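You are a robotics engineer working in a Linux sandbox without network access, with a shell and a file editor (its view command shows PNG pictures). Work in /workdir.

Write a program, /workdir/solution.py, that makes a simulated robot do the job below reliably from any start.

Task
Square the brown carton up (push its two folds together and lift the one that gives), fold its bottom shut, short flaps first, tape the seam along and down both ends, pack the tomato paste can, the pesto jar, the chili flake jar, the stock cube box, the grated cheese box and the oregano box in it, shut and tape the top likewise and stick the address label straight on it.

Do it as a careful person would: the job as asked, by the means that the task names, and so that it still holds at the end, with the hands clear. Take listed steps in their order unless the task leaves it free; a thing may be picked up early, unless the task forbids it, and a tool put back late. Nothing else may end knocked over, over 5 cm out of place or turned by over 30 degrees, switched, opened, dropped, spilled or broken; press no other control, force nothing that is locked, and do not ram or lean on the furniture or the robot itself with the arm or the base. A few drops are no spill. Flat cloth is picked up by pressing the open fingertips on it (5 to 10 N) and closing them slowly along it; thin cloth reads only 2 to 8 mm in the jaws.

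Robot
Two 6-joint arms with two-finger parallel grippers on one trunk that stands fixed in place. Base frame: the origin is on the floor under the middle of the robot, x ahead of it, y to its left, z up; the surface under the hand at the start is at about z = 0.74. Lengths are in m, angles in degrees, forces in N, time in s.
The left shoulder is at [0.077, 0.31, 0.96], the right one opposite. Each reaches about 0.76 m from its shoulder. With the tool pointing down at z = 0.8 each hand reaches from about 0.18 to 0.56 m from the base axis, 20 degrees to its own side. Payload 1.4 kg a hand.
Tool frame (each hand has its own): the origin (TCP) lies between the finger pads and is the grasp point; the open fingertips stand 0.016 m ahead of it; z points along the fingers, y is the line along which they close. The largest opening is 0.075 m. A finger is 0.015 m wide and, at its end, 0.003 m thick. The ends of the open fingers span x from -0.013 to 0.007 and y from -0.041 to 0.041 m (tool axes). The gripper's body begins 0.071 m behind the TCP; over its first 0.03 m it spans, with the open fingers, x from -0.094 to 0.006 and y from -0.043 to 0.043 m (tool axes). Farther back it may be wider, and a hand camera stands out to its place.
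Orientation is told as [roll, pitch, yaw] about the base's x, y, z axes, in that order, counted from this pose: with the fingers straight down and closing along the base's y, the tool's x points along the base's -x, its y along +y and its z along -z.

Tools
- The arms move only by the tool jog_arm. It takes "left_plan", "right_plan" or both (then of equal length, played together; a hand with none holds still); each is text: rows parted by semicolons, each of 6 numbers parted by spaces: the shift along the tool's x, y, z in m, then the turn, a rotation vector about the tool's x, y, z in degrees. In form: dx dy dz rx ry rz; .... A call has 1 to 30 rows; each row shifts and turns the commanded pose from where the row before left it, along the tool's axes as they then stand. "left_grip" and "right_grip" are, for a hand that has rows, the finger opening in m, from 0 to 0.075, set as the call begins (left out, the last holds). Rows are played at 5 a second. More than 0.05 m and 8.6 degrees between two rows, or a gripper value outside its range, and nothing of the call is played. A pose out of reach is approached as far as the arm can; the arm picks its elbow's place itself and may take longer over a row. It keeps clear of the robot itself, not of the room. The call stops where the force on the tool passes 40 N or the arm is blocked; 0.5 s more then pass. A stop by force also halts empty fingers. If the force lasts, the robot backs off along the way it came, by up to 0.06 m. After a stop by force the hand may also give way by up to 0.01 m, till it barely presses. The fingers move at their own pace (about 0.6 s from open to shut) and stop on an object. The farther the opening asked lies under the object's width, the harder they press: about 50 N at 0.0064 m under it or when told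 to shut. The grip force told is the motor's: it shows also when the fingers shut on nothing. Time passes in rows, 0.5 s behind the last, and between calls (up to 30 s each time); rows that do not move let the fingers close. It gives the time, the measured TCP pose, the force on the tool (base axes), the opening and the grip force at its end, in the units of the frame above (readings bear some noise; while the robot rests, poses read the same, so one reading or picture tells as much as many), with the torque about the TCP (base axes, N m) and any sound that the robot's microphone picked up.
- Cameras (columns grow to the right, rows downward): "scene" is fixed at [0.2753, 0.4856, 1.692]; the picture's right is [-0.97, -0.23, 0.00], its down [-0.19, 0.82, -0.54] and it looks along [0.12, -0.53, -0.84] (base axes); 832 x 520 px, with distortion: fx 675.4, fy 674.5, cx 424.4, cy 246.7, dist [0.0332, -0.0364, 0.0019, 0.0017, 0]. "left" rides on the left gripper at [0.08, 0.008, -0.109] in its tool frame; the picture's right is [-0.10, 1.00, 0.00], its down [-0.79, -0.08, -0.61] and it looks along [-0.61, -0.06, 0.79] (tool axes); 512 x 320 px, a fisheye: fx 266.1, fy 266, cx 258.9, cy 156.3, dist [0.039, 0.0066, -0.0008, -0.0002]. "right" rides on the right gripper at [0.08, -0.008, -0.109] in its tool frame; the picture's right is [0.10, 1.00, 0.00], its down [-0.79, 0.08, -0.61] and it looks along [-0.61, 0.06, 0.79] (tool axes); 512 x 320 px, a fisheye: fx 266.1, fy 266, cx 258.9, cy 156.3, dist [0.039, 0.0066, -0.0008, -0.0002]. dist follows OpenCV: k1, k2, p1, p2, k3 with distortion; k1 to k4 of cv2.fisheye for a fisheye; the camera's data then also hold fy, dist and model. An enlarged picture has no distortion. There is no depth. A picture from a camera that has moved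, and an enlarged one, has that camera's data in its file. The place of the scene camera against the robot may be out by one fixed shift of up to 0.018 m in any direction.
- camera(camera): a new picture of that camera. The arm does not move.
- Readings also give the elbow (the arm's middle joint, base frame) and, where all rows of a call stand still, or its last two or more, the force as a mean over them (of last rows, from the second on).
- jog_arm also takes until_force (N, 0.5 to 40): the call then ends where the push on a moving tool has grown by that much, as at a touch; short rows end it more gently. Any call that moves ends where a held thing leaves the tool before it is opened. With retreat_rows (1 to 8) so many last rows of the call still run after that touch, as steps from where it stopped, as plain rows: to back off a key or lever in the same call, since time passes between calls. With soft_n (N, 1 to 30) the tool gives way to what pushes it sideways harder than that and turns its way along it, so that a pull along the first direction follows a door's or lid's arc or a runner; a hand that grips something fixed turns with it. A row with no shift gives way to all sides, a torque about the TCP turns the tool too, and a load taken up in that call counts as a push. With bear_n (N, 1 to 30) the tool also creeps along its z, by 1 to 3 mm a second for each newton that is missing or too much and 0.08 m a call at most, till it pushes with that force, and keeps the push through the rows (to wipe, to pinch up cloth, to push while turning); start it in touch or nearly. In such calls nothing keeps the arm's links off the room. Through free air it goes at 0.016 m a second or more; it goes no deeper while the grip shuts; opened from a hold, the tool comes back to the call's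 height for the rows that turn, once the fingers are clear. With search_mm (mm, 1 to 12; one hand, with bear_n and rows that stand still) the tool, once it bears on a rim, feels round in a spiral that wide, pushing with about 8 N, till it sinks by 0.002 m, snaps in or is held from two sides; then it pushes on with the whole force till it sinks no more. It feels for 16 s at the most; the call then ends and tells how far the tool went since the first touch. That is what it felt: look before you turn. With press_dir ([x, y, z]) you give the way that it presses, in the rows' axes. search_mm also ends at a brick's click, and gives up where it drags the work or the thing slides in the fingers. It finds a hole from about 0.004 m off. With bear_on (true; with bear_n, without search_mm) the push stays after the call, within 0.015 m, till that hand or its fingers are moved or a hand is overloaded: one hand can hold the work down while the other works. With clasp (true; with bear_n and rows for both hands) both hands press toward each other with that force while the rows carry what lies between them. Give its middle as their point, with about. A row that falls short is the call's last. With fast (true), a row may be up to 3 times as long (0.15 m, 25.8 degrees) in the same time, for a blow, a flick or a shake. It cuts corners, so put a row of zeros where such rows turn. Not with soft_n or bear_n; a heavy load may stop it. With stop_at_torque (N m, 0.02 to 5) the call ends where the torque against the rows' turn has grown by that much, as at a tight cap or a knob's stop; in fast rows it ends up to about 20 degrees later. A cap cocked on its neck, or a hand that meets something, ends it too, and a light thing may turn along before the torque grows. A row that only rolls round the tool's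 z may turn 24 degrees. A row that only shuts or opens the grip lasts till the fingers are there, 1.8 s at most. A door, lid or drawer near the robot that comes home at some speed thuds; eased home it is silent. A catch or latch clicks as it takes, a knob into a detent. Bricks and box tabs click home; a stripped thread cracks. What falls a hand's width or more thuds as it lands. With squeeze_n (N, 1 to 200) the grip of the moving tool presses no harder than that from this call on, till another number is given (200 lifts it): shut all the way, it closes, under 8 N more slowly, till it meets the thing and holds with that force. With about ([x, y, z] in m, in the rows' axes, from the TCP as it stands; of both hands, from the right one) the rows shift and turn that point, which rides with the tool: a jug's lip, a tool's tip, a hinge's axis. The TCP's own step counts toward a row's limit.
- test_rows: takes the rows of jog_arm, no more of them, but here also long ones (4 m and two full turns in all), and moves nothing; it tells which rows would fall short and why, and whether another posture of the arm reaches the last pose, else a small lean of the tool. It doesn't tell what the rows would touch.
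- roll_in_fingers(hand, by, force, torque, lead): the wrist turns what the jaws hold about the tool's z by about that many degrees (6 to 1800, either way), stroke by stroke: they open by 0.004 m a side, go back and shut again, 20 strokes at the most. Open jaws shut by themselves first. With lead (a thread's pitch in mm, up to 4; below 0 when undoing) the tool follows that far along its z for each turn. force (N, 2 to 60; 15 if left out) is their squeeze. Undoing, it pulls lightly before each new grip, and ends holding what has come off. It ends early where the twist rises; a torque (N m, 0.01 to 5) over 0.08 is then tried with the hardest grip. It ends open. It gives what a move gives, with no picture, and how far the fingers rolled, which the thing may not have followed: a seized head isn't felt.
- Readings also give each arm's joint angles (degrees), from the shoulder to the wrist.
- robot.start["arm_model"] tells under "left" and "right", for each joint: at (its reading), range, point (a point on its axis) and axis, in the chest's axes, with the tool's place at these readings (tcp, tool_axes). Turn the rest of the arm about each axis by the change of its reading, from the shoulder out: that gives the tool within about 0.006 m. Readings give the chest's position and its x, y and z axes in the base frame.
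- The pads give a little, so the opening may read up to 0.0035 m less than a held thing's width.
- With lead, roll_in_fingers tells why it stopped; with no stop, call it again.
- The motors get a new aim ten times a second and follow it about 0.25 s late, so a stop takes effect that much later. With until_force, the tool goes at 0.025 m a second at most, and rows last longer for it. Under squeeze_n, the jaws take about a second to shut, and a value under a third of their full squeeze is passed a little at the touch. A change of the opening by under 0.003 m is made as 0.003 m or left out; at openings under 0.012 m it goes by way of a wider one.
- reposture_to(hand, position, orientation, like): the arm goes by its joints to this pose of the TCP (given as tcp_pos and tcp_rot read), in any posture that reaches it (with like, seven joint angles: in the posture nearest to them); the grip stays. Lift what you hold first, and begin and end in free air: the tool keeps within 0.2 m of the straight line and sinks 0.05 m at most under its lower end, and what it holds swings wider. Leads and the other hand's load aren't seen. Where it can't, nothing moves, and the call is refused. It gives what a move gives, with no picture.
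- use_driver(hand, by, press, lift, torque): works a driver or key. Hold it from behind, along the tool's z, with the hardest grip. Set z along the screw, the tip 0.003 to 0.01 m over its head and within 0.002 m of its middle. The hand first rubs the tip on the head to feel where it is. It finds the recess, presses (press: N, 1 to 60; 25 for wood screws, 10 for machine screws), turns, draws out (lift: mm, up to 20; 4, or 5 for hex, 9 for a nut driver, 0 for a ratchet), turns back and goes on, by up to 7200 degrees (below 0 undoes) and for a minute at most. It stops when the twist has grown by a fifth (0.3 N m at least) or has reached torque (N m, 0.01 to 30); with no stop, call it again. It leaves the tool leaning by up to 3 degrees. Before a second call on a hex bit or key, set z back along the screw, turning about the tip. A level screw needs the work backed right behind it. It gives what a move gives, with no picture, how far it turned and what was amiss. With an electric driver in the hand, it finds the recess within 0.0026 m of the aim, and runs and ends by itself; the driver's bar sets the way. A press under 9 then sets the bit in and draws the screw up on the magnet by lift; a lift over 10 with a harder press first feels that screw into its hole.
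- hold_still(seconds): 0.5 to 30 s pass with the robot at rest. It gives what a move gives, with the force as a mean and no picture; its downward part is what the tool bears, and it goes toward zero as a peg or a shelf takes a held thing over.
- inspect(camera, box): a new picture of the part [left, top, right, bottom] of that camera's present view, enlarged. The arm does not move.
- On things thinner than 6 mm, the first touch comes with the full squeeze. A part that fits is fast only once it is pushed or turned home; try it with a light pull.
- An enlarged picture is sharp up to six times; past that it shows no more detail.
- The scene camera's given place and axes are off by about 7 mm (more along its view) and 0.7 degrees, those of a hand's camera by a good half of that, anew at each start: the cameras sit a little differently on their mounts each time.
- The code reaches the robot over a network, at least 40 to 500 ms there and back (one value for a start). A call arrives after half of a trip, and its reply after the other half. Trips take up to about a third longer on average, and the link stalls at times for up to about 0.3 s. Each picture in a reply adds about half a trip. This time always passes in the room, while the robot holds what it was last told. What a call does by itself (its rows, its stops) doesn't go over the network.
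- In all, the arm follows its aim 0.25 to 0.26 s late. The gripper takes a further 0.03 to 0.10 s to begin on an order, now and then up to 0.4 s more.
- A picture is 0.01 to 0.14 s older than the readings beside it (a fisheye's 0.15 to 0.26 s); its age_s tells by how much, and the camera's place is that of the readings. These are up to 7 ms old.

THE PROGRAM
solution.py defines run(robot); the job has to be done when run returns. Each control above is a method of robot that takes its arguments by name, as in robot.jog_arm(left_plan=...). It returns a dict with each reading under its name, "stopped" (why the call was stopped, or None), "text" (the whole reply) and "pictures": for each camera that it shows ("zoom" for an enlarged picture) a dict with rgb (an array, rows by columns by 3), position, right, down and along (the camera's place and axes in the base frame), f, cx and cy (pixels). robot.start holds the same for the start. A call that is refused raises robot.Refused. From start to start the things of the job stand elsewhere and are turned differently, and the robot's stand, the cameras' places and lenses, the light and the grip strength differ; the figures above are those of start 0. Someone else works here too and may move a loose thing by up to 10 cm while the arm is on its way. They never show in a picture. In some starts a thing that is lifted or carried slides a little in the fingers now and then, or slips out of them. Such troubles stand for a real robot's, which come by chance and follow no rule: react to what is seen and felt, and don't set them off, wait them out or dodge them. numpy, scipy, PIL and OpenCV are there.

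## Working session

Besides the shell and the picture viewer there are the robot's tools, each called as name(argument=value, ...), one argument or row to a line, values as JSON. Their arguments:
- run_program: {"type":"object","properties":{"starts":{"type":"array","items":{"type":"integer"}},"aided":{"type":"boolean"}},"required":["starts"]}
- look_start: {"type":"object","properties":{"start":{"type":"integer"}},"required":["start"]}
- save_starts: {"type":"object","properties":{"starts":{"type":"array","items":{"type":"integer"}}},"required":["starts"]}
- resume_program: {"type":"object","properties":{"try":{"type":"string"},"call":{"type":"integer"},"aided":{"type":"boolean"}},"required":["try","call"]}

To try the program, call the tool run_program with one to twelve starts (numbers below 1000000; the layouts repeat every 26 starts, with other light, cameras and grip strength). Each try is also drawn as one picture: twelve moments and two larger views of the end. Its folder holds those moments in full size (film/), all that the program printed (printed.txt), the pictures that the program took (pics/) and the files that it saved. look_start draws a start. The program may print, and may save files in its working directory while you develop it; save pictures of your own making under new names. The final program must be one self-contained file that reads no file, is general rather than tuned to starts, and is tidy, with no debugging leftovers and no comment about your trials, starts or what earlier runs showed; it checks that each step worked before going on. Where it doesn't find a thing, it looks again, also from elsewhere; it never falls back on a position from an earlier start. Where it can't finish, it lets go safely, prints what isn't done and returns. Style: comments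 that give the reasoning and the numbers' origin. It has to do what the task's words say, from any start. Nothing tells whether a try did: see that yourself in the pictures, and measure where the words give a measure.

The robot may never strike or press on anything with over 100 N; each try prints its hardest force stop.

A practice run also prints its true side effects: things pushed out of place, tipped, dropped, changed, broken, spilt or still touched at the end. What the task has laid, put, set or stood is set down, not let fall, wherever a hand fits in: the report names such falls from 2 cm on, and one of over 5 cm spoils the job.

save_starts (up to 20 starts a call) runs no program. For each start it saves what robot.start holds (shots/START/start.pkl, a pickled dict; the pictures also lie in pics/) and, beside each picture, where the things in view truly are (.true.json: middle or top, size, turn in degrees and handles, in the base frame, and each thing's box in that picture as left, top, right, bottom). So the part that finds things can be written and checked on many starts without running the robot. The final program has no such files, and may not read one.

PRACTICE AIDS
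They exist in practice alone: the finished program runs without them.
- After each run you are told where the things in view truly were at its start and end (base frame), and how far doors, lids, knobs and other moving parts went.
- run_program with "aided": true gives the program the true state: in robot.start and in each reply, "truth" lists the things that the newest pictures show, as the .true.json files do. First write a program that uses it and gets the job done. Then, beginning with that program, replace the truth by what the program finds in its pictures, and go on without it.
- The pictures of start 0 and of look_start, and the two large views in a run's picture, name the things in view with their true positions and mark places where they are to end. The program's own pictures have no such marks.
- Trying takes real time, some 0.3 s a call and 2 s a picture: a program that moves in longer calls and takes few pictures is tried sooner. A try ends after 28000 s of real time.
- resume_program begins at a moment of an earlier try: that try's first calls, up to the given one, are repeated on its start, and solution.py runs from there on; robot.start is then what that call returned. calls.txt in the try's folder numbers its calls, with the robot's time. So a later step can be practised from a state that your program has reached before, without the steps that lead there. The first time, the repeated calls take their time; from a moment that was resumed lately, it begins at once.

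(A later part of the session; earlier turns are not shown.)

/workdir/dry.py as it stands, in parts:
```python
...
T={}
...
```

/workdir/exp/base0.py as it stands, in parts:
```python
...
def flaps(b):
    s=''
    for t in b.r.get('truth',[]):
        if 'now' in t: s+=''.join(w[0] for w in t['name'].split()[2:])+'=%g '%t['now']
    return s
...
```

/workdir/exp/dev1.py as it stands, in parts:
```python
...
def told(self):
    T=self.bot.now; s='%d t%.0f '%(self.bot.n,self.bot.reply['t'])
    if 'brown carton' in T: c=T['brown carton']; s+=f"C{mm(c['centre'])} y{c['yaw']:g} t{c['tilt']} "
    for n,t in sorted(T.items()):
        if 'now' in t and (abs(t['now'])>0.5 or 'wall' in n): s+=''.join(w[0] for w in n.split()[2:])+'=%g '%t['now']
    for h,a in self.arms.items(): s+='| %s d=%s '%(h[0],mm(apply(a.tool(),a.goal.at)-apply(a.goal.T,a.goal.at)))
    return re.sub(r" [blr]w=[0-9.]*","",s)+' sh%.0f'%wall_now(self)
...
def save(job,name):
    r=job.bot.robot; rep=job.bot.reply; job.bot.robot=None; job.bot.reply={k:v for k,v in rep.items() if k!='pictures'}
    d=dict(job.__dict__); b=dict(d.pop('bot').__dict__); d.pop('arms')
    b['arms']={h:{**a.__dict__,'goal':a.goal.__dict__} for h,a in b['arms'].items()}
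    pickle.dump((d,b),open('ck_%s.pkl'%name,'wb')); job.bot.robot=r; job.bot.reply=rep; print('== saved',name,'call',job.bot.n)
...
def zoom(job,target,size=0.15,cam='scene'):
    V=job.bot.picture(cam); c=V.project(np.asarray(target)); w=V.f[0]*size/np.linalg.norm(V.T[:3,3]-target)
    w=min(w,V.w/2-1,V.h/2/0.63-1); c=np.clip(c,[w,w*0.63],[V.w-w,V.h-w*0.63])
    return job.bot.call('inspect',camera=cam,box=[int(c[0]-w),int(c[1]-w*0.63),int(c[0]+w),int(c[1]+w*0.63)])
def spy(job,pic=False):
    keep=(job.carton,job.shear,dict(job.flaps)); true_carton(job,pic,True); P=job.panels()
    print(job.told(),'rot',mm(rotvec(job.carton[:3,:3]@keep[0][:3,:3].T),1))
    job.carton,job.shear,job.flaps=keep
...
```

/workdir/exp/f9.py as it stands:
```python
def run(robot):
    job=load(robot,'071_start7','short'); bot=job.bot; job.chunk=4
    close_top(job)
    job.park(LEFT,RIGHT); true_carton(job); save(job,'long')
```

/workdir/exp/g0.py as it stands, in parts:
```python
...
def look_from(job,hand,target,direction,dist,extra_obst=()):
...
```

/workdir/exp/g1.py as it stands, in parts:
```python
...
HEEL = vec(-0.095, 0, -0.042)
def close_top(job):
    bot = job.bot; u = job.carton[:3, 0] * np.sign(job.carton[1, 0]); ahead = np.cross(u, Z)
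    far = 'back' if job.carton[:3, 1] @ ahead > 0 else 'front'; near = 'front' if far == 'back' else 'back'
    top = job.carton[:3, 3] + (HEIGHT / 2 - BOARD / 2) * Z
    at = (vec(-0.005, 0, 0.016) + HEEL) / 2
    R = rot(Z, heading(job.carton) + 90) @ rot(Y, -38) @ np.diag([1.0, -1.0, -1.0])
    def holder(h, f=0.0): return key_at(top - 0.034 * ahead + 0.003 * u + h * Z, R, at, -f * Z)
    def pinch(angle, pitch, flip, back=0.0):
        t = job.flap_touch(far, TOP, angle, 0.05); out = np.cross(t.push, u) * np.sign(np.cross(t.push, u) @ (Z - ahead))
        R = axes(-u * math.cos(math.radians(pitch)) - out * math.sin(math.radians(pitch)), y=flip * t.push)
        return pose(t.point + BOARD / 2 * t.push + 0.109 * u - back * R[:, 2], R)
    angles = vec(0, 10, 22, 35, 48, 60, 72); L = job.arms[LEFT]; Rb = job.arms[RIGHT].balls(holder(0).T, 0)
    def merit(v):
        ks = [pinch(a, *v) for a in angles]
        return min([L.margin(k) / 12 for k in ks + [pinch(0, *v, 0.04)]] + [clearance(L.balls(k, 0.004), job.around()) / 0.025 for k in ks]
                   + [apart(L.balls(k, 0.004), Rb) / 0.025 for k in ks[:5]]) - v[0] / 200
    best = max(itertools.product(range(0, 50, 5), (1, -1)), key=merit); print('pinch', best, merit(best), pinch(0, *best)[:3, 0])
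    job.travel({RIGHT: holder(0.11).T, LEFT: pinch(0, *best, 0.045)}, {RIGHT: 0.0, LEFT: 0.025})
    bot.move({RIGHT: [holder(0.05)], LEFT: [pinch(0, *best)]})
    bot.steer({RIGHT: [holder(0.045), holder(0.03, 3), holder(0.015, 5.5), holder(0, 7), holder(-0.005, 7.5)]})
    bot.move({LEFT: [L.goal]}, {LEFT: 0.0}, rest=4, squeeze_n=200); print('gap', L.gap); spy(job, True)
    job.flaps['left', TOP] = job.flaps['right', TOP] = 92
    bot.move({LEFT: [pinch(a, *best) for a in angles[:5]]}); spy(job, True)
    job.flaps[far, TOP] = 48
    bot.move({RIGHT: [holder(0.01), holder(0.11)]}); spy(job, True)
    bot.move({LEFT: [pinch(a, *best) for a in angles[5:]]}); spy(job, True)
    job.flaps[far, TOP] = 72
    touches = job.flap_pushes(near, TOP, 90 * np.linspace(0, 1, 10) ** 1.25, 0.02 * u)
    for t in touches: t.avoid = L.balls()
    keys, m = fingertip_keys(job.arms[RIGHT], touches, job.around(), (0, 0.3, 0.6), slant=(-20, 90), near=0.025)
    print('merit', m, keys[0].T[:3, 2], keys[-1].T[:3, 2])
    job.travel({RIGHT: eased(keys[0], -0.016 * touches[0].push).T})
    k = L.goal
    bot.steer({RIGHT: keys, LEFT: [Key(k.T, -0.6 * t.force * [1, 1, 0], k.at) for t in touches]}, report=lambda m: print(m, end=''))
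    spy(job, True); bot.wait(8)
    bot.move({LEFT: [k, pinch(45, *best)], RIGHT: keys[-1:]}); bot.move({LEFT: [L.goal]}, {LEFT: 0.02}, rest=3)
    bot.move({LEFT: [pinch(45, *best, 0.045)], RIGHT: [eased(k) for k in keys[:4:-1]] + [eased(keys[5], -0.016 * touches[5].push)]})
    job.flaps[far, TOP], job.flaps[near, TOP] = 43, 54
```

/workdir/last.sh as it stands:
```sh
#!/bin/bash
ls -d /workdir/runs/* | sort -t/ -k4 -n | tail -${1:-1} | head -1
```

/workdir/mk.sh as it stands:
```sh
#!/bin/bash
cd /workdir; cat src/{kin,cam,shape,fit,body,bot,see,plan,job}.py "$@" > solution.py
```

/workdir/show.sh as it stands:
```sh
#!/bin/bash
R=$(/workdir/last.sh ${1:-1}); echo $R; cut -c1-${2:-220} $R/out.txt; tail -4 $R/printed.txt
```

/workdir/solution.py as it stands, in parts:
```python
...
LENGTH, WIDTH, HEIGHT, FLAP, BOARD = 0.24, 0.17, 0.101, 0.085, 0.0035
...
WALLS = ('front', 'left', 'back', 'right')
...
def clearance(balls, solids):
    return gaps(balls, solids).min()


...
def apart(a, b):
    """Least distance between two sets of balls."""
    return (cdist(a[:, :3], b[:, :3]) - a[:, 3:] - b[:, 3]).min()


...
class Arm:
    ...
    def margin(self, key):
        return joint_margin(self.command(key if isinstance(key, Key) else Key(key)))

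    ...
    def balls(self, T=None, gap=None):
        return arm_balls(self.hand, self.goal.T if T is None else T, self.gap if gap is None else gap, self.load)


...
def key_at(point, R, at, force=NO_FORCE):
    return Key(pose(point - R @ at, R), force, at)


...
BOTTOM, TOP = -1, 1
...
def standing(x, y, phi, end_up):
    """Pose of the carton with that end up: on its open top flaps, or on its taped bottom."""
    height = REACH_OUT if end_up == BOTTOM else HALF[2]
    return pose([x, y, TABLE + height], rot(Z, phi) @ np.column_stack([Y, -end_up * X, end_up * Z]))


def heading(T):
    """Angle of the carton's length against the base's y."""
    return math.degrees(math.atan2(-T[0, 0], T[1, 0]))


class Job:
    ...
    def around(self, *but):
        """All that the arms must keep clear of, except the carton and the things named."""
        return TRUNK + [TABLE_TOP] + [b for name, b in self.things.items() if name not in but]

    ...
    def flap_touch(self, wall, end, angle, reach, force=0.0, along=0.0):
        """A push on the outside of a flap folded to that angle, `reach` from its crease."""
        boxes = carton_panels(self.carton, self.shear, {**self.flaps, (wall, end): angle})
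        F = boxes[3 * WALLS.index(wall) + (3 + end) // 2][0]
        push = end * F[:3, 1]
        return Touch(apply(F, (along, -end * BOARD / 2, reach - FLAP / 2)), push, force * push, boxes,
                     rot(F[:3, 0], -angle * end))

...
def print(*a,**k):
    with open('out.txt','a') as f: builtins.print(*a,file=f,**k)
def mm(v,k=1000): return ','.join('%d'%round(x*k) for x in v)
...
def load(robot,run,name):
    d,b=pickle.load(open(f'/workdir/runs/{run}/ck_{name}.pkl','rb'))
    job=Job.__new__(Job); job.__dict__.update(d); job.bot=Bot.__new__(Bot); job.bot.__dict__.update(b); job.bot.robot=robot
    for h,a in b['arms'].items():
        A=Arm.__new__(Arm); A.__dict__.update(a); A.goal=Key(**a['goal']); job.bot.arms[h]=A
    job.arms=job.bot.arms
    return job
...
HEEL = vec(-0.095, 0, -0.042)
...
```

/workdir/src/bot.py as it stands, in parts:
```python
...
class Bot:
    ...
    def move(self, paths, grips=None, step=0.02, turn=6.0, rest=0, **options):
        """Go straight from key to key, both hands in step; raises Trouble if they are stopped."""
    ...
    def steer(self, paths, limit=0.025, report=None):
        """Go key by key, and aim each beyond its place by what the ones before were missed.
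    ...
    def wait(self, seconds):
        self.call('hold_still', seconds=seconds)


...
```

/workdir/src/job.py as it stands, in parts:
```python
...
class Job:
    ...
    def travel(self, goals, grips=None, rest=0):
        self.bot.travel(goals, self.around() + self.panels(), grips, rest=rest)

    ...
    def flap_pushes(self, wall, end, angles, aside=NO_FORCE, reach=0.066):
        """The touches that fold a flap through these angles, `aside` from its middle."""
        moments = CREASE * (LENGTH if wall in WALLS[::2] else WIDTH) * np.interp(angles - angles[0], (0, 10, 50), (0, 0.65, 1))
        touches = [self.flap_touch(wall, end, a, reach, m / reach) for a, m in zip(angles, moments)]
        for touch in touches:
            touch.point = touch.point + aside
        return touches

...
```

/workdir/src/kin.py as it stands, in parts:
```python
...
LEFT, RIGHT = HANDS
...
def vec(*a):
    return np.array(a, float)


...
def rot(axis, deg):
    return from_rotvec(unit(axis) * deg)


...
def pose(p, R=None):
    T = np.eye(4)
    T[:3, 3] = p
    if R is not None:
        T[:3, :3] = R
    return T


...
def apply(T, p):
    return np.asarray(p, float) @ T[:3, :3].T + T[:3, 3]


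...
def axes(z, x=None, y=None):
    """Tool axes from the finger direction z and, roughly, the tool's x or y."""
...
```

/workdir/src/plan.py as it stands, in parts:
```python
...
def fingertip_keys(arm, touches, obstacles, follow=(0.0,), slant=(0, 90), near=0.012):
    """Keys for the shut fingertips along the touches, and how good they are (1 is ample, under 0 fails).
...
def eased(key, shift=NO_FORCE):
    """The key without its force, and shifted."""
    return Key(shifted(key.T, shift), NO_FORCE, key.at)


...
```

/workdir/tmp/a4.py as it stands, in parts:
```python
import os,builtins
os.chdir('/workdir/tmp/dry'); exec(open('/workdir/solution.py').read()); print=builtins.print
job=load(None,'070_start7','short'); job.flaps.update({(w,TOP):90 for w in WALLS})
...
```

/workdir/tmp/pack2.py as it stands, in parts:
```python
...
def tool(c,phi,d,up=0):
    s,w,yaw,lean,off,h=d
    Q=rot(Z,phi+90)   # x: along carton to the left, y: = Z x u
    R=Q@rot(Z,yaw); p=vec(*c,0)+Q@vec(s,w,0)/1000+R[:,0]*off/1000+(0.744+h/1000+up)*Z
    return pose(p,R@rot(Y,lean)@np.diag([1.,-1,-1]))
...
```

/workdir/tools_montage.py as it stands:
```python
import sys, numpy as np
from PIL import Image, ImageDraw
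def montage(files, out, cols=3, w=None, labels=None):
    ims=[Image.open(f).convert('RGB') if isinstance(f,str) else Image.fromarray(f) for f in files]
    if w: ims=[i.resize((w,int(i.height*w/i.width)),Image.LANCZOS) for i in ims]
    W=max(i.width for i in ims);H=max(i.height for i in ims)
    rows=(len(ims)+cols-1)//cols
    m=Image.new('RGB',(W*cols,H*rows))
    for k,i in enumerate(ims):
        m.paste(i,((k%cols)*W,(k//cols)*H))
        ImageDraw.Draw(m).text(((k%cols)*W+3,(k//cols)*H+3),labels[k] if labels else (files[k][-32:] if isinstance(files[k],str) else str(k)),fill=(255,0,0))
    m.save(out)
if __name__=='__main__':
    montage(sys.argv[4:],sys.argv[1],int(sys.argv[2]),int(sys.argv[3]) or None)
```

View /workdir/runs/072_start7/film.png

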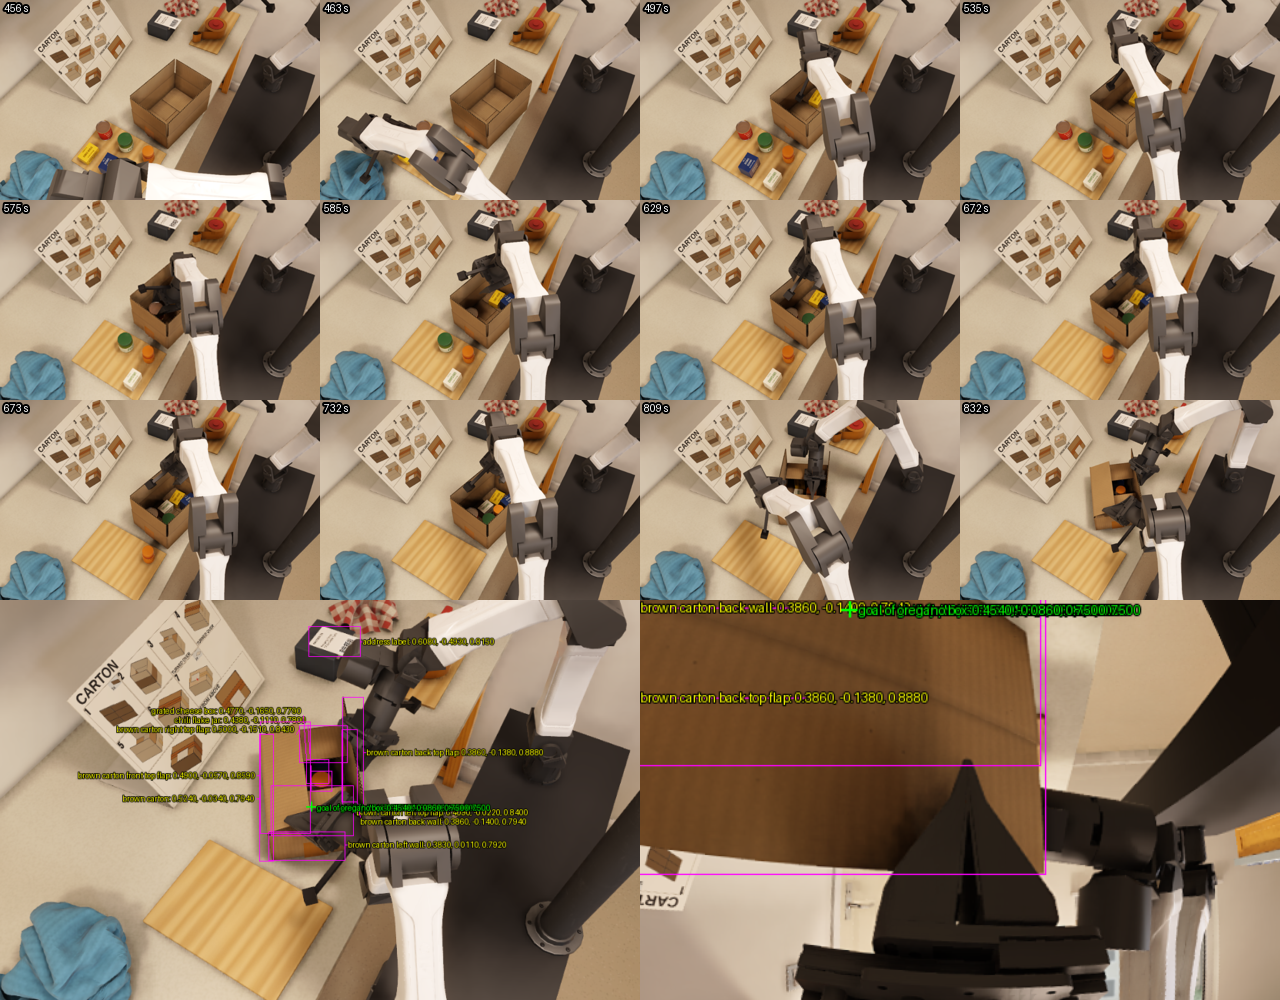

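```bash
mkdir -p /workdir/tmp/dry && cd /workdir && cat > tmp/a1.py <<'E'
import os; os.chdir('/workdir/tmp/dry'); exec(open('/workdir/solution.py').read()); print=builtins.print
job=load(None,'072_start7','short')
for (x,y,phi) in ((0.42,-0.11,22),(0.42,-0.11,10),(0.42,-0.11,35),(0.46,-0.11,10),(0.46,-0.16,22)):
  job.carton=standing(x,y,phi,TOP); job.shear=90
  u = job.carton[:3, 0] * np.sign(job.carton[1, 0]); ahead = np.cross(u, Z)
  far = 'back' if job.carton[:3, 1] @ ahead > 0 else 'front'; near = 'front' if far == 'back' else 'back'
  top = job.carton[:3, 3] + (HEIGHT / 2 - BOARD / 2) * Z
  at = (vec(-0.005, 0, 0.016) + HEEL) / 2
  R = rot(Z, heading(job.carton) + 90) @ rot(Y, -38) @ np.diag([1.0, -1.0, -1.0])
  def holder(h, f=0.0): return key_at(top - 0.034 * ahead + 0.003 * u + h * Z, R, at, -f * Z)
  def pinch(angle, pitch, flip, back=0.0):
        t = job.flap_touch(far, TOP, angle, 0.05); out = np.cross(t.push, u) * np.sign(np.cross(t.push, u) @ (Z - ahead))
        R = axes(-u * math.cos(math.radians(pitch)) - out * math.sin(math.radians(pitch)), y=flip * t.push)
        return pose(t.point + BOARD / 2 * t.push + 0.109 * u - back * R[:, 2], R)
  L=job.arms[LEFT]; Rb = job.arms[RIGHT].balls(holder(0).T, 0)
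  print(x,y,phi,'holder margin %.0f'%job.arms[RIGHT].margin(holder(0,7)))
  for pitch in (-15,0,15,30,45):
   for flip in (1,-1):
    ks=[pinch(a,pitch,flip) for a in (0,25,48,72,88)]
    m=[round(L.margin(k)) for k in ks]
    if min(m)<-15: continue
    nf=[job.flap_touch(near,TOP,a,0.05).boxes[3*WALLS.index(near)+2] for a in (0,30,60)]
    print('  ',pitch,flip,m,'obst',mm([clearance(L.balls(k,0.004),job.around()) for k in ks]),'holder',mm([apart(L.balls(k,0.004),Rb) for k in ks[:3]]),'near',mm([clearance(L.balls(k,0.004),nf) for k in ks]))
E
python3 tmp/a1.py; sed -n 1,75p src/kin.py | grep -n -i -A12 "range\|LIMIT" | head -40
```

```text
0.42 -0.11 22 holder margin 39
   45 -1 [62, 54, 41, 13, -14] obst 96,101,99,23,9 holder 74,36,36 near 85,45,-10,-14,-13
0.42 -0.11 10 holder margin 22
0.42 -0.11 35 holder margin 28
   45 -1 [60, 50, 44, 24, -7] obst 101,102,97,9,-10 holder 74,36,36 near 85,45,-10,-14,-13
0.46 -0.11 10 holder margin 25
   0 -1 [19, 12, 4, -5, -9] obst 45,48,55,66,50 holder 112,96,79 near 79,59,28,14,25
   15 -1 [30, 39, 23, 0, -13] obst 78,78,77,75,52 holder 111,80,76 near 81,54,19,1,3
   30 -1 [41, 54, 39, 6, -14] obst 83,93,93,80,57 holder 91,59,57 near 83,48,-1,-9,-9
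   45 1 [-8, -4, 5, 10, -12] obst 80,90,85,65,53 holder 113,63,61 near 84,49,30,-2,2
   45 -1 [29, 67, 51, 14, -11] obst 78,93,95,81,62 holder 74,36,36 near 85,45,-10,-14,-13
0.46 -0.16 22 holder margin 30
   0 -1 [13, 7, 0, -8, -12] obst 46,48,55,66,50 holder 112,96,79 near 79,59,28,14,25
   15 -1 [47, 35, 19, 0, -12] obst 78,78,77,75,58 holder 111,80,76 near 81,54,19,1,3
   30 -1 [56, 58, 37, 10, -8] obst 90,94,91,62,54 holder 91,59,57 near 83,48,-1,-9,-9
   45 -1 [44, 71, 58, 23, -1] obst 85,93,92,60,48 holder 74,36,36 near 85,45,-10,-14,-13
```

```bash
cd /workdir && python3 - <<'E'
s=open('exp/g1.py').read()
s=s[:s.index('def close_top')]+'''def close_top(job):
    bot = job.bot; u = job.carton[:3, 0] * np.sign(job.carton[1, 0]); ahead = np.cross(u, Z)
    far = 'back' if job.carton[:3, 1] @ ahead > 0 else 'front'; near = 'front' if far == 'back' else 'back'
    top = job.carton[:3, 3] + (HEIGHT / 2 - BOARD / 2) * Z
    at = (vec(-0.005, 0, 0.016) + HEEL) / 2
    R = rot(Z, heading(job.carton) + 90) @ rot(Y, -38) @ np.diag([1.0, -1.0, -1.0])
    def holder(h, f=0.0): return key_at(top - 0.034 * ahead + 0.003 * u + h * Z, R, at, -f * Z)
    L, Rr = job.arms[LEFT], job.arms[RIGHT]
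    shorts = dict(job.flaps)
    job.flaps['left', TOP] = job.flaps['right', TOP] = 92
    angles = vec(0, 4, 10, 17, 25, 35, 45, 55, 64, 73, 82, 90)
    touches = job.flap_pushes(far, TOP, angles, 0.015 * u)
    for t in touches[:8]: t.avoid = np.vstack([Rr.balls(holder(h).T, 0) for h in (-0.02, 0.04)])
    touches[-1].boxes = touches[-1].boxes + [job.flap_touch(near, TOP, a, 0).boxes[3 * WALLS.index(near) + 2] for a in (30, 50, 70)]
    touches[-1].force = -14 * Z
    lk, m = fingertip_keys(L, touches, job.around(), (0, 0.3, 0.6), slant=(-20, 90), near=0.025)
    print('far merit', m, lk[0].T[:3, 2], lk[-1].T[:3, 2])
    job.flaps[far, TOP] = 90
    pushes = job.flap_pushes(near, TOP, 90 * np.linspace(0, 1, 10) ** 1.25, -0.015 * u)
    for t in pushes: t.avoid = L.balls(lk[-1].T, 0)
    rk, m = fingertip_keys(Rr, pushes, job.around(), (0, 0.3, 0.6), slant=(-20, 90), near=0.025)
    print('near merit', m, rk[0].T[:3, 2], rk[-1].T[:3, 2])
    job.flaps = shorts
    job.travel({RIGHT: holder(0.11).T, LEFT: eased(lk[0], -0.016 * touches[0].push).T}, {RIGHT: 0.0, LEFT: 0.0})
    bot.move({RIGHT: [holder(0.05)]})
    bot.steer({RIGHT: [holder(0.045), holder(0.03, 3), holder(0.015, 5.5), holder(0, 7), holder(-0.012, 9), holder(-0.018, 16)]}, report=lambda m: print(m, end=''))
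    spy(job, True)
    job.flaps['left', TOP] = job.flaps['right', TOP] = 92
    bot.steer({LEFT: lk[:8]}, report=lambda m: print(m, end='')); spy(job, True)
    job.flaps[far, TOP] = 55
    bot.move({RIGHT: [holder(-0.012, 5), holder(0.01), holder(0.11)]}); spy(job, True)
    job.travel({RIGHT: eased(rk[0], -0.016 * pushes[0].push).T})
    bot.steer({LEFT: lk[7:]}, report=lambda m: print(m, end='')); spy(job, True)
    job.flaps[far, TOP] = 90
    bot.steer({RIGHT: rk}, report=lambda m: print(m, end=''))
    spy(job, True); bot.wait(8)
    bot.move({LEFT: [eased(k) for k in lk[:5:-1]] + [eased(lk[6], -0.016 * touches[6].push)], RIGHT: [eased(k) for k in rk[:4:-1]] + [eased(rk[5], -0.016 * pushes[5].push)]})
    job.flaps[far, TOP] = job.flaps[near, TOP] = 54
'''
open('exp/g1.py','w').write(s)
E
sed -i 's/071_start7/072_start7/' exp/f9.py && ./mk.sh exp/dev1.py exp/g0.py exp/g1.py exp/f9.py && rm -f tmp/dry/out.txt; python3 dry.py 7 2>&1 | tail -5; grep -a merit tmp/dry/out.txt; cat dry.py | head -60
```

```text
dry ok, robot time 36, cpu 5
far merit 0.7915138515391317 [-0.036 -0.943 -0.331] [ 0.143 -0.872 -0.468]
near merit 1.9150613629891637 [ 0.651  0.041 -0.758] [ 0.268 -0.111 -0.957]
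# dry run: ideal robot, no physics, pictures = start pictures; vision stubbed
import os,sys,pickle,builtins,json,time,numpy as np
os.makedirs('/workdir/tmp/dry',exist_ok=True); os.chdir('/workdir/tmp/dry')
if os.path.exists('out.txt'): os.remove('out.txt')
G={}; exec(compile(open('/workdir/solution.py').read(),'/workdir/solution.py','exec'),G)
s=int(sys.argv[1])%26
start=pickle.load(open(f'/workdir/shots/{s}/start.pkl','rb'))
T={}
for c in ('scene','left','right'):
    for t in json.load(open(f'/workdir/shots/{s}/pics/000_{c}.true.json'))['things']: T[t['name']]=t
if 'goods board' not in T:
    p=np.mean([T[n]['centre'] for n in T if n.endswith(('can','jar','box'))],0); T['goods board']=dict(name='goods board',centre=[p[0],p[1],0.744],size=[0.2,0.29,0.009],yaw=90)
start['truth']=list(T.values())
class R:
    def __getattr__(self,name):
        def f(**k):
            r={'stopped':None,'truth':start['truth'],'pictures':{**start['pictures'],'zoom':start['pictures']['left']}}
            if name=='jog_arm':
                for h in ('left','right'):
                    for row in k.get(h+'_plan','').split(';'):
                        if row:
                            v=np.array(row.split(),float); assert np.linalg.norm(v[:3])<0.05 and np.linalg.norm(v[3:])<8.6
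                            self.T[h]=self.T[h]@G['small_pose'](v)
                    if h+'_grip' in k: self.g[h]=k[h+'_grip']
                self.t+=0.5+0.2*max(k.get(h+'_plan','').count(';')+1 for h in self.T)
            if name in('jog_arm','hold_still'):
                r['t']=self.t
                for h in self.T: r.update({h+'_tcp_pos':self.T[h][:3,3],h+'_tcp_rot':G['axes_to_rpy'](self.T[h][:3,:3]),h+'_finger_gap':self.g[h],h+'_wrist_force':[0,0,0],h+'_finger_force':0})
            return r
        return f
robot=R(); robot.start=start; robot.T={h:G['read_pose'](start,h) for h in ('left','right')}; robot.g={h:0.075 for h in robot.T}; robot.t=0
_load=G['load']
def load(rb,run,name):
    job=_load(rb,run,name); rb.T={h:G['forward'](h,a.aim) for h,a in job.arms.items()}; rb.g={h:a.gap for h,a in job.arms.items()}; start['truth']=list(job.bot.truth.values()); return job
G['load']=load
c=T.get('brown carton')
if c:
    G['calibrate']=lambda b,v,p:np.array([*c['centre'][:2],c['yaw']+90]); G['find_flat_carton']=lambda v:G['calibrate'](0,0,0)
G['spy']=lambda *a:None; G['true_carton']=lambda job,picture=True:None; G['Job'].wall_now=lambda s:90; G['Job'].told=lambda s:'t%.0f'%robot.t
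_tool=G['Arm'].tool
G['Arm'].tool=lambda a,q=None,error=None: a.goal.T if q is None and hasattr(a,'goal') else _tool(a,q,error)
G['Arm'].miss=lambda a,key=None: np.zeros(3)
t=time.time(); G['run'](robot); builtins.print('dry ok, robot time %.0f, cpu %.0f'%(robot.t,time.time()-t))
```

resume_program(
  try="072_start7",
  call=429,
  aided=true,
)

```text
start 7: the program ran to its end; ended at 857 s after 42 calls; force stops 0; side effects: none; picture: runs/073_start7/film.png
truly, at the start (base frame, m): brown carton middle [0.451, -0.115, 0.742], turned -85.0 degrees; tomato paste can middle [0.545, 0.136, 0.78], turned 83.0 degrees; brown carton inside top [0.407, -0.119, 0.828], turned -85.0 degrees; pesto jar middle [0.447, 0.14, 0.782], turned 88.0 degrees; chili flake jar middle [0.349, 0.143, 0.784], turned 93.0 degrees; stock cube box middle [0.548, 0.236, 0.764], turned 87.0 degrees; grated cheese box middle [0.45, 0.24, 0.778], turned 92.0 degrees; oregano box middle [0.352, 0.243, 0.774], turned 86.0 degrees; address label middle [0.608, -0.493, 0.815], turned -89.0 degrees; brown carton front bottom flap middle [0.357, -0.123, 0.742], turned to 0.0 degrees (shut 90.0, open 0.0); brown carton left bottom flap middle [0.358, -0.088, 0.749], turned to 0.0 degrees (shut 90.0, open 0.0); brown carton back bottom flap middle [0.373, -0.293, 0.752], turned to 0.0 degrees (shut 90.0, open 0.0); brown carton left wall middle [0.448, -0.08, 0.749], turned to 2.0 degrees (shut 90.0, open 0.0); brown carton back wall middle [0.467, -0.284, 0.752], turned to 178.0 degrees (shut 90.0, open 0.0); brown carton left top flap middle [0.537, -0.072, 0.749], turned to 0.0 degrees (shut 90.0, open 0.0); brown carton front top flap middle [0.544, -0.106, 0.742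], turned to 0.0 degrees (shut 90.0, open 0.0)
truly, at the end (base frame, m): brown carton middle [0.44, -0.087, 0.792], turned -60.0 degrees; tomato paste can middle [0.362, -0.052, 0.778], turned -96.0 degrees; pesto jar middle [0.319, -0.107, 0.78], turned 2.0 degrees; chili flake jar middle [0.347, -0.155, 0.778], turned 29.0 degrees; stock cube box middle [0.429, -0.181, 0.762], turned 131.0 degrees; grated cheese box middle [0.377, -0.21, 0.776], turned 114.0 degrees; oregano box middle [0.387, -0.116, 0.768], turned -60.0 degrees; address label middle [0.608, -0.493, 0.815], turned -89.0 degrees; brown carton back top flap middle [0.293, -0.179, 0.886], turned to 0.1 degrees (shut 90.0, open 0.0); brown carton right top flap middle [0.406, -0.203, 0.85], turned to 75.9 degrees (shut 90.0, open 0.0); brown carton right wall middle [0.428, -0.238, 0.792], turned to 87.8 degrees (shut 90.0, open 0.0); brown carton back wall middle [0.293, -0.179, 0.792], turned to 92.2 degrees (shut 90.0, open 0.0); red tape gun middle [0.405, -0.63, 0.778], turned 90.0 degrees; brown carton front top flap middle [0.429, -0.093, 0.884], turned to 18.4 degrees (shut 90.0, open 0.0); brown carton right bottom flap middle [0.405, -0.202, 0.745], turned to 89.7 degrees (shut 90.0, open 0.0); brown carton back bottom flap middle [0.331, -0.157, 0.742], turned to 90.0 degrees (shut 90.0, open 0.0)
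truly, parts that move: brown carton front bottom flap turns from 90 (shut) to 0 (open) degrees: 0 at the start, 0 to 90.1 on the way, 90 at the end; brown carton left bottom flap turns from 90 (shut) to 0 (open) degrees: 0 at the start, 0 to 89.9 on the way, 89.7 at the end; brown carton back bottom flap turns from 90 (shut) to 0 (open) degrees: 0 at the start, 0 to 90 on the way, 90 at the end; brown carton left wall turns from 90 (shut) to 0 (open) degrees: 2 at the start, 2 to 87.8 on the way, 87.8 at the end; brown carton back wall turns from 90 (shut) to 0 (open) degrees: 178 at the start, 92.2 to 178 on the way, 92.2 at the end; brown carton left top flap turns from 90 (shut) to 0 (open) degrees: 0 at the start, 0 to 106.7 on the way, 88.1 at the end; brown carton front top flap turns from 90 (shut) to 0 (open) degrees: 0 at the start, 0 to 19.4 on the way, 18.4 at the end; brown carton right top flap turns from 90 (shut) to 0 (open) degrees: -0 at the start, -0 to 107.9 on the way, 75.9 at the end
```

```bash
cd /workdir && ./show.sh 1 360
```

```text
/workdir/runs/073_start7
far merit 0.7915138515391317 [-0.036 -0.943 -0.331] [ 0.143 -0.872 -0.468]
near merit 1.9150613629891637 [ 0.651  0.041 -0.758] [ 0.268 -0.111 -0.957]
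['2,0,-1']['2,-2,-3']['0,-2,-3']['-1,-2,-2']['0,-2,-1']['0,-3,-3']438 t813 C499,-75,792 y-68 t90 bbf=90 fbf=90 lbf=89.7 ltf=106.6 | l d=2,1,4 | r d=2,-9,-11  sh88 rot 0,0,0
['0,1,2']['0,0,2']['-1,0,2']['2,0,3']['4,0,2']['12,1,9']['24,-1,10']['31,0,15']447 t821 C499,-75,792 y-68 t90 bbf=90 fbf=90 ftf=19.1 lbf=89.7 ltf=106.7 | l d=51,1,30 | r d=2,-9,-11  sh88 rot 0,0,0
449 t824 C440,-86,792 y-60 t90 fbf=90 ftf=19.4 lbf=89.7 ltf=88.2 rbf=89.7 rtf=76.6 | l d=2,6,-3 | r d=0,1,-3  sh88 rot 0,0,9
['-13,6,-10']['-2,3,-3']['1,3,-4']['3,2,-2']['-2,16,-23']456 t832 C440,-86,792 y-60 t90 fbf=90 ftf=18.8 lbf=89.7 ltf=88.1 rtf=76.2 | l d=-11,27,-38 | r d=0,2,-2  sh88 rot 0,0,8
['0,0,-3']['9,4,7']['7,3,5']['1,1,-1']['1,-1,-1']['-2,-1,-4']['-4,-2,-4']['-6,-3,-3']['-7,-2,-2']['-9,-2,-2']467 t842 C440,-86,792 y-60 t90 fbf=90 ftf=18.6 ltf=88.1 rbf=89.7 rtf=81.7 | l d=-12,27,-39 | r d=-11,-3,-7  sh88 rot 0,0,9
true carton 365,-130,793 phi 30.0 moved -55,-21,0 [ 0.3 -0.1  8.3] res 0.0007 471 t857 C440,-87,792 y-60 t90 bbf=90 ftf=18.4 rbf=89.7 rtf=75.9 | l d=3,1,5 | r d=1,1,-3  sh88
== saved long call 471
```

```bash
cd /workdir && ls runs/073_start7/pics | tr '\n' ' '; python3 - <<'E'
from PIL import Image
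import glob
fs=sorted(glob.glob('/workdir/runs/073_start7/pics/*scene.png'))[-6:]
print(fs)
W=Image.new('RGB',(1500,1000))
for i,f in enumerate(fs):
    W.paste(Image.open(f).crop((250,100,650,500)).resize((500,500),Image.LANCZOS),(i%3*500,i//3*500))
W.save('/workdir/tmp/m.png')
E
```

```text
496_scene.json 496_scene.png 505_scene.json 505_scene.png 514_scene.json 514_scene.png 516_scene.json 516_scene.png 523_scene.json 523_scene.png 534_scene.json 534_scene.png 538_scene.json 538_scene.png ['/workdir/runs/073_start7/pics/505_scene.png', '/workdir/runs/073_start7/pics/514_scene.png', '/workdir/runs/073_start7/pics/516_scene.png', '/workdir/runs/073_start7/pics/523_scene.png', '/workdir/runs/073_start7/pics/534_scene.png', '/workdir/runs/073_start7/pics/538_scene.png']
```

View /workdir/tmp/m.png

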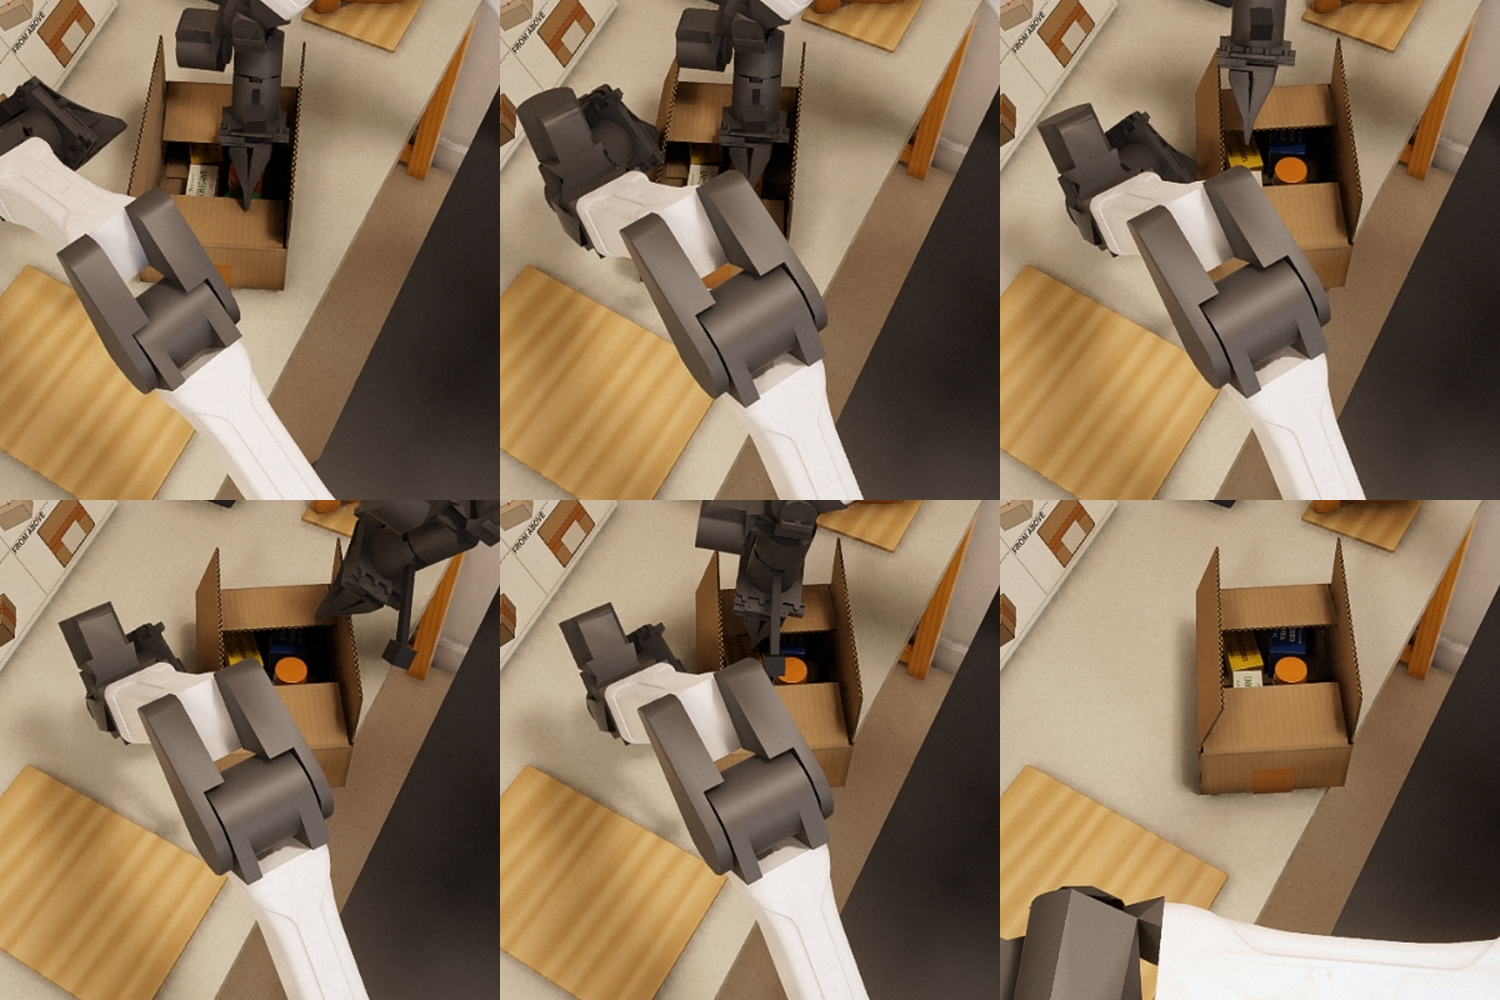

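```bash
cd /workdir && cat > exp/f10.py <<'E'
def run(robot):
    job=load(robot,'072_start7','short'); bot=job.bot
    u = job.carton[:3, 0] * np.sign(job.carton[1, 0]); ahead = np.cross(u, Z)
    top = job.carton[:3, 3] + (HEIGHT / 2 - BOARD / 2) * Z
    at = (vec(-0.005, 0, 0.016) + HEEL) / 2
    R = rot(Z, heading(job.carton) + 90) @ rot(Y, -38) @ np.diag([1.0, -1.0, -1.0])
    def holder(h, f=0.0): return key_at(top - 0.034 * ahead + 0.003 * u + h * Z, R, at, -f * Z)
    job.travel({RIGHT: holder(0.11).T}, {RIGHT: 0.0})
    look_from(job,LEFT,top-0.03*u-0.03*ahead,0.55*ahead+Z+0.3*u,0.27)
    bot.move({RIGHT: [holder(0.05)]})
    bot.steer({RIGHT: [holder(0.045), holder(0.03, 3), holder(0.015, 5.5)]})
    for h,f in ((0.005,7),(-0.003,7.5),(-0.01,9),(-0.014,12),(-0.018,16)):
        bot.steer({RIGHT:[holder(h,f)]*2}); zoom(job,top-0.03*ahead,0.11,LEFT); a=job.arms[RIGHT]; T=a.tool()
        print(h,f,job.told(),'tip',mm([(apply(T,(-0.005,0,0.016))-top)@d for d in (u,ahead,Z)]),'heel',mm([(apply(T,HEEL)-top)@d for d in (u,ahead,Z)]))
E
./mk.sh exp/dev1.py exp/g0.py exp/g1.py exp/f10.py; python3 dry.py 7 | tail -3
```

```text
dry ok, robot time 18, cpu 1
```

resume_program(
  try="072_start7",
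  call=429,
  aided=true,
)

```text
start 7: the program ran to its end; ended at 823 s after 26 calls; force stops 0; side effects: parcel left top is still touched; parcel right top is still touched; picture: runs/074_start7/film.png
truly, at the start (base frame, m): brown carton middle [0.451, -0.115, 0.742], turned -85.0 degrees; tomato paste can middle [0.545, 0.136, 0.78], turned 83.0 degrees; brown carton inside top [0.407, -0.119, 0.828], turned -85.0 degrees; pesto jar middle [0.447, 0.14, 0.782], turned 88.0 degrees; chili flake jar middle [0.349, 0.143, 0.784], turned 93.0 degrees; stock cube box middle [0.548, 0.236, 0.764], turned 87.0 degrees; grated cheese box middle [0.45, 0.24, 0.778], turned 92.0 degrees; oregano box middle [0.352, 0.243, 0.774], turned 86.0 degrees; address label middle [0.608, -0.493, 0.815], turned -89.0 degrees; brown carton front bottom flap middle [0.357, -0.123, 0.742], turned to 0.0 degrees (shut 90.0, open 0.0); brown carton left bottom flap middle [0.358, -0.088, 0.749], turned to 0.0 degrees (shut 90.0, open 0.0); brown carton back bottom flap middle [0.373, -0.293, 0.752], turned to 0.0 degrees (shut 90.0, open 0.0); brown carton left wall middle [0.448, -0.08, 0.749], turned to 2.0 degrees (shut 90.0, open 0.0); brown carton back wall middle [0.467, -0.284, 0.752], turned to 178.0 degrees (shut 90.0, open 0.0); brown carton left top flap middle [0.537, -0.072, 0.749], turned to 0.0 degrees (shut 90.0, open 0.0); brown carton front top flap middle [0.544, -0.106, 0.742], turned to 0.0 degrees (shut 90.0, open 0.0)
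truly, at the end (base frame, m): brown carton middle [0.499, -0.075, 0.792], turned -68.0 degrees; pesto jar middle [0.376, -0.079, 0.78], turned -6.0 degrees; chili flake jar middle [0.398, -0.13, 0.778], turned 21.0 degrees; stock cube box middle [0.475, -0.166, 0.762], turned 124.0 degrees; grated cheese box middle [0.42, -0.188, 0.776], turned 106.0 degrees; oregano box middle [0.442, -0.097, 0.768], turned -68.0 degrees; address label middle [0.608, -0.493, 0.815], turned -89.0 degrees; brown carton left top flap middle [0.391, -0.035, 0.827], turned to 106.7 degrees (shut 90.0, open 0.0); brown carton back wall middle [0.341, -0.146, 0.792], turned to 92.3 degrees (shut 90.0, open 0.0); brown carton back top flap middle [0.341, -0.146, 0.886], turned to 0.1 degrees (shut 90.0, open 0.0); brown carton left wall middle [0.374, 0.003, 0.792], turned to 87.7 degrees (shut 90.0, open 0.0); brown carton left bottom flap middle [0.392, -0.037, 0.745], turned to 89.7 degrees (shut 90.0, open 0.0); brown carton back bottom flap middle [0.381, -0.13, 0.742], turned to 90.0 degrees (shut 90.0, open 0.0); brown carton front bottom flap middle [0.459, -0.091, 0.742], turned to 90.0 degrees (shut 90.0, open 0.0); brown carton right top flap middle [0.449, -0.185, 0.829], turned to 103.7 degrees (shut 90.0, open 0.0); brown carton front top flap middle [0.499, -0.075, 0.886], turned to 0.2 degrees (shut 90.0, open 0.0)
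truly, parts that move: brown carton front bottom flap turns from 90 (shut) to 0 (open) degrees: 0 at the start, 0 to 90 on the way, 90 at the end; brown carton left bottom flap turns from 90 (shut) to 0 (open) degrees: 0 at the start, 0 to 89.7 on the way, 89.7 at the end; brown carton back bottom flap turns from 90 (shut) to 0 (open) degrees: 0 at the start, 0 to 90 on the way, 90 at the end; brown carton left wall turns from 90 (shut) to 0 (open) degrees: 2 at the start, 2 to 87.7 on the way, 87.7 at the end; brown carton back wall turns from 90 (shut) to 0 (open) degrees: 178 at the start, 92.3 to 178 on the way, 92.3 at the end; brown carton left top flap turns from 90 (shut) to 0 (open) degrees: 0 at the start, 0 to 106.7 on the way, 106.7 at the end; brown carton front top flap turns from 90 (shut) to 0 (open) degrees: 0 at the start, 0 to 0.2 on the way, 0.2 at the end; brown carton back top flap turns from 90 (shut) to 0 (open) degrees: 0.1 at the start, 0.1 to 0.1 on the way, 0.1 at the end
```

```bash
cd /workdir && ./show.sh 1 360; python3 tools_montage.py tmp/m.png 3 520 $(ls $(./last.sh)/pics/*zoom.png | tail -5)
```

```text
/workdir/runs/074_start7
0.005 7 439 t813 C499,-75,792 y-68 t90 bbf=90 fbf=90 lbf=89.7 ltf=87.6 rbf=89.7 rtf=83.7 | l d=1,1,5 | r d=1,-5,-9  sh88 tip 55,-35,4 heel -52,-35,-3
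-0.003 7.5 443 t816 C499,-75,792 y-68 t90 bbf=90 fbf=90 lbf=89.7 ltf=94.2 rbf=89.7 rtf=90.3 | l d=1,1,5 | r d=1,-5,-9  sh88 tip 54,-35,-4 heel -53,-34,-10
-0.01 9 447 t818 C499,-75,792 y-68 t90 bbf=90 fbf=90 lbf=89.7 ltf=100.5 rtf=95.9 | l d=1,1,5 | r d=2,-6,-10  sh88 tip 54,-35,-12 heel -53,-34,-17
-0.014 12 451 t820 C499,-75,792 y-68 t90 bbf=90 fbf=90 lbf=89.7 ltf=106 rtf=100.9 | l d=1,1,5 | r d=2,-9,-13  sh88 tip 53,-36,-19 heel -54,-35,-22
-0.018 16 455 t823 C499,-75,792 y-68 t90 bbf=90 fbf=90 lbf=89.7 ltf=106.7 rtf=103.7 | l d=1,1,4 | r d=1,-7,-8  sh88 tip 53,-35,-20 heel -54,-35,-25
```

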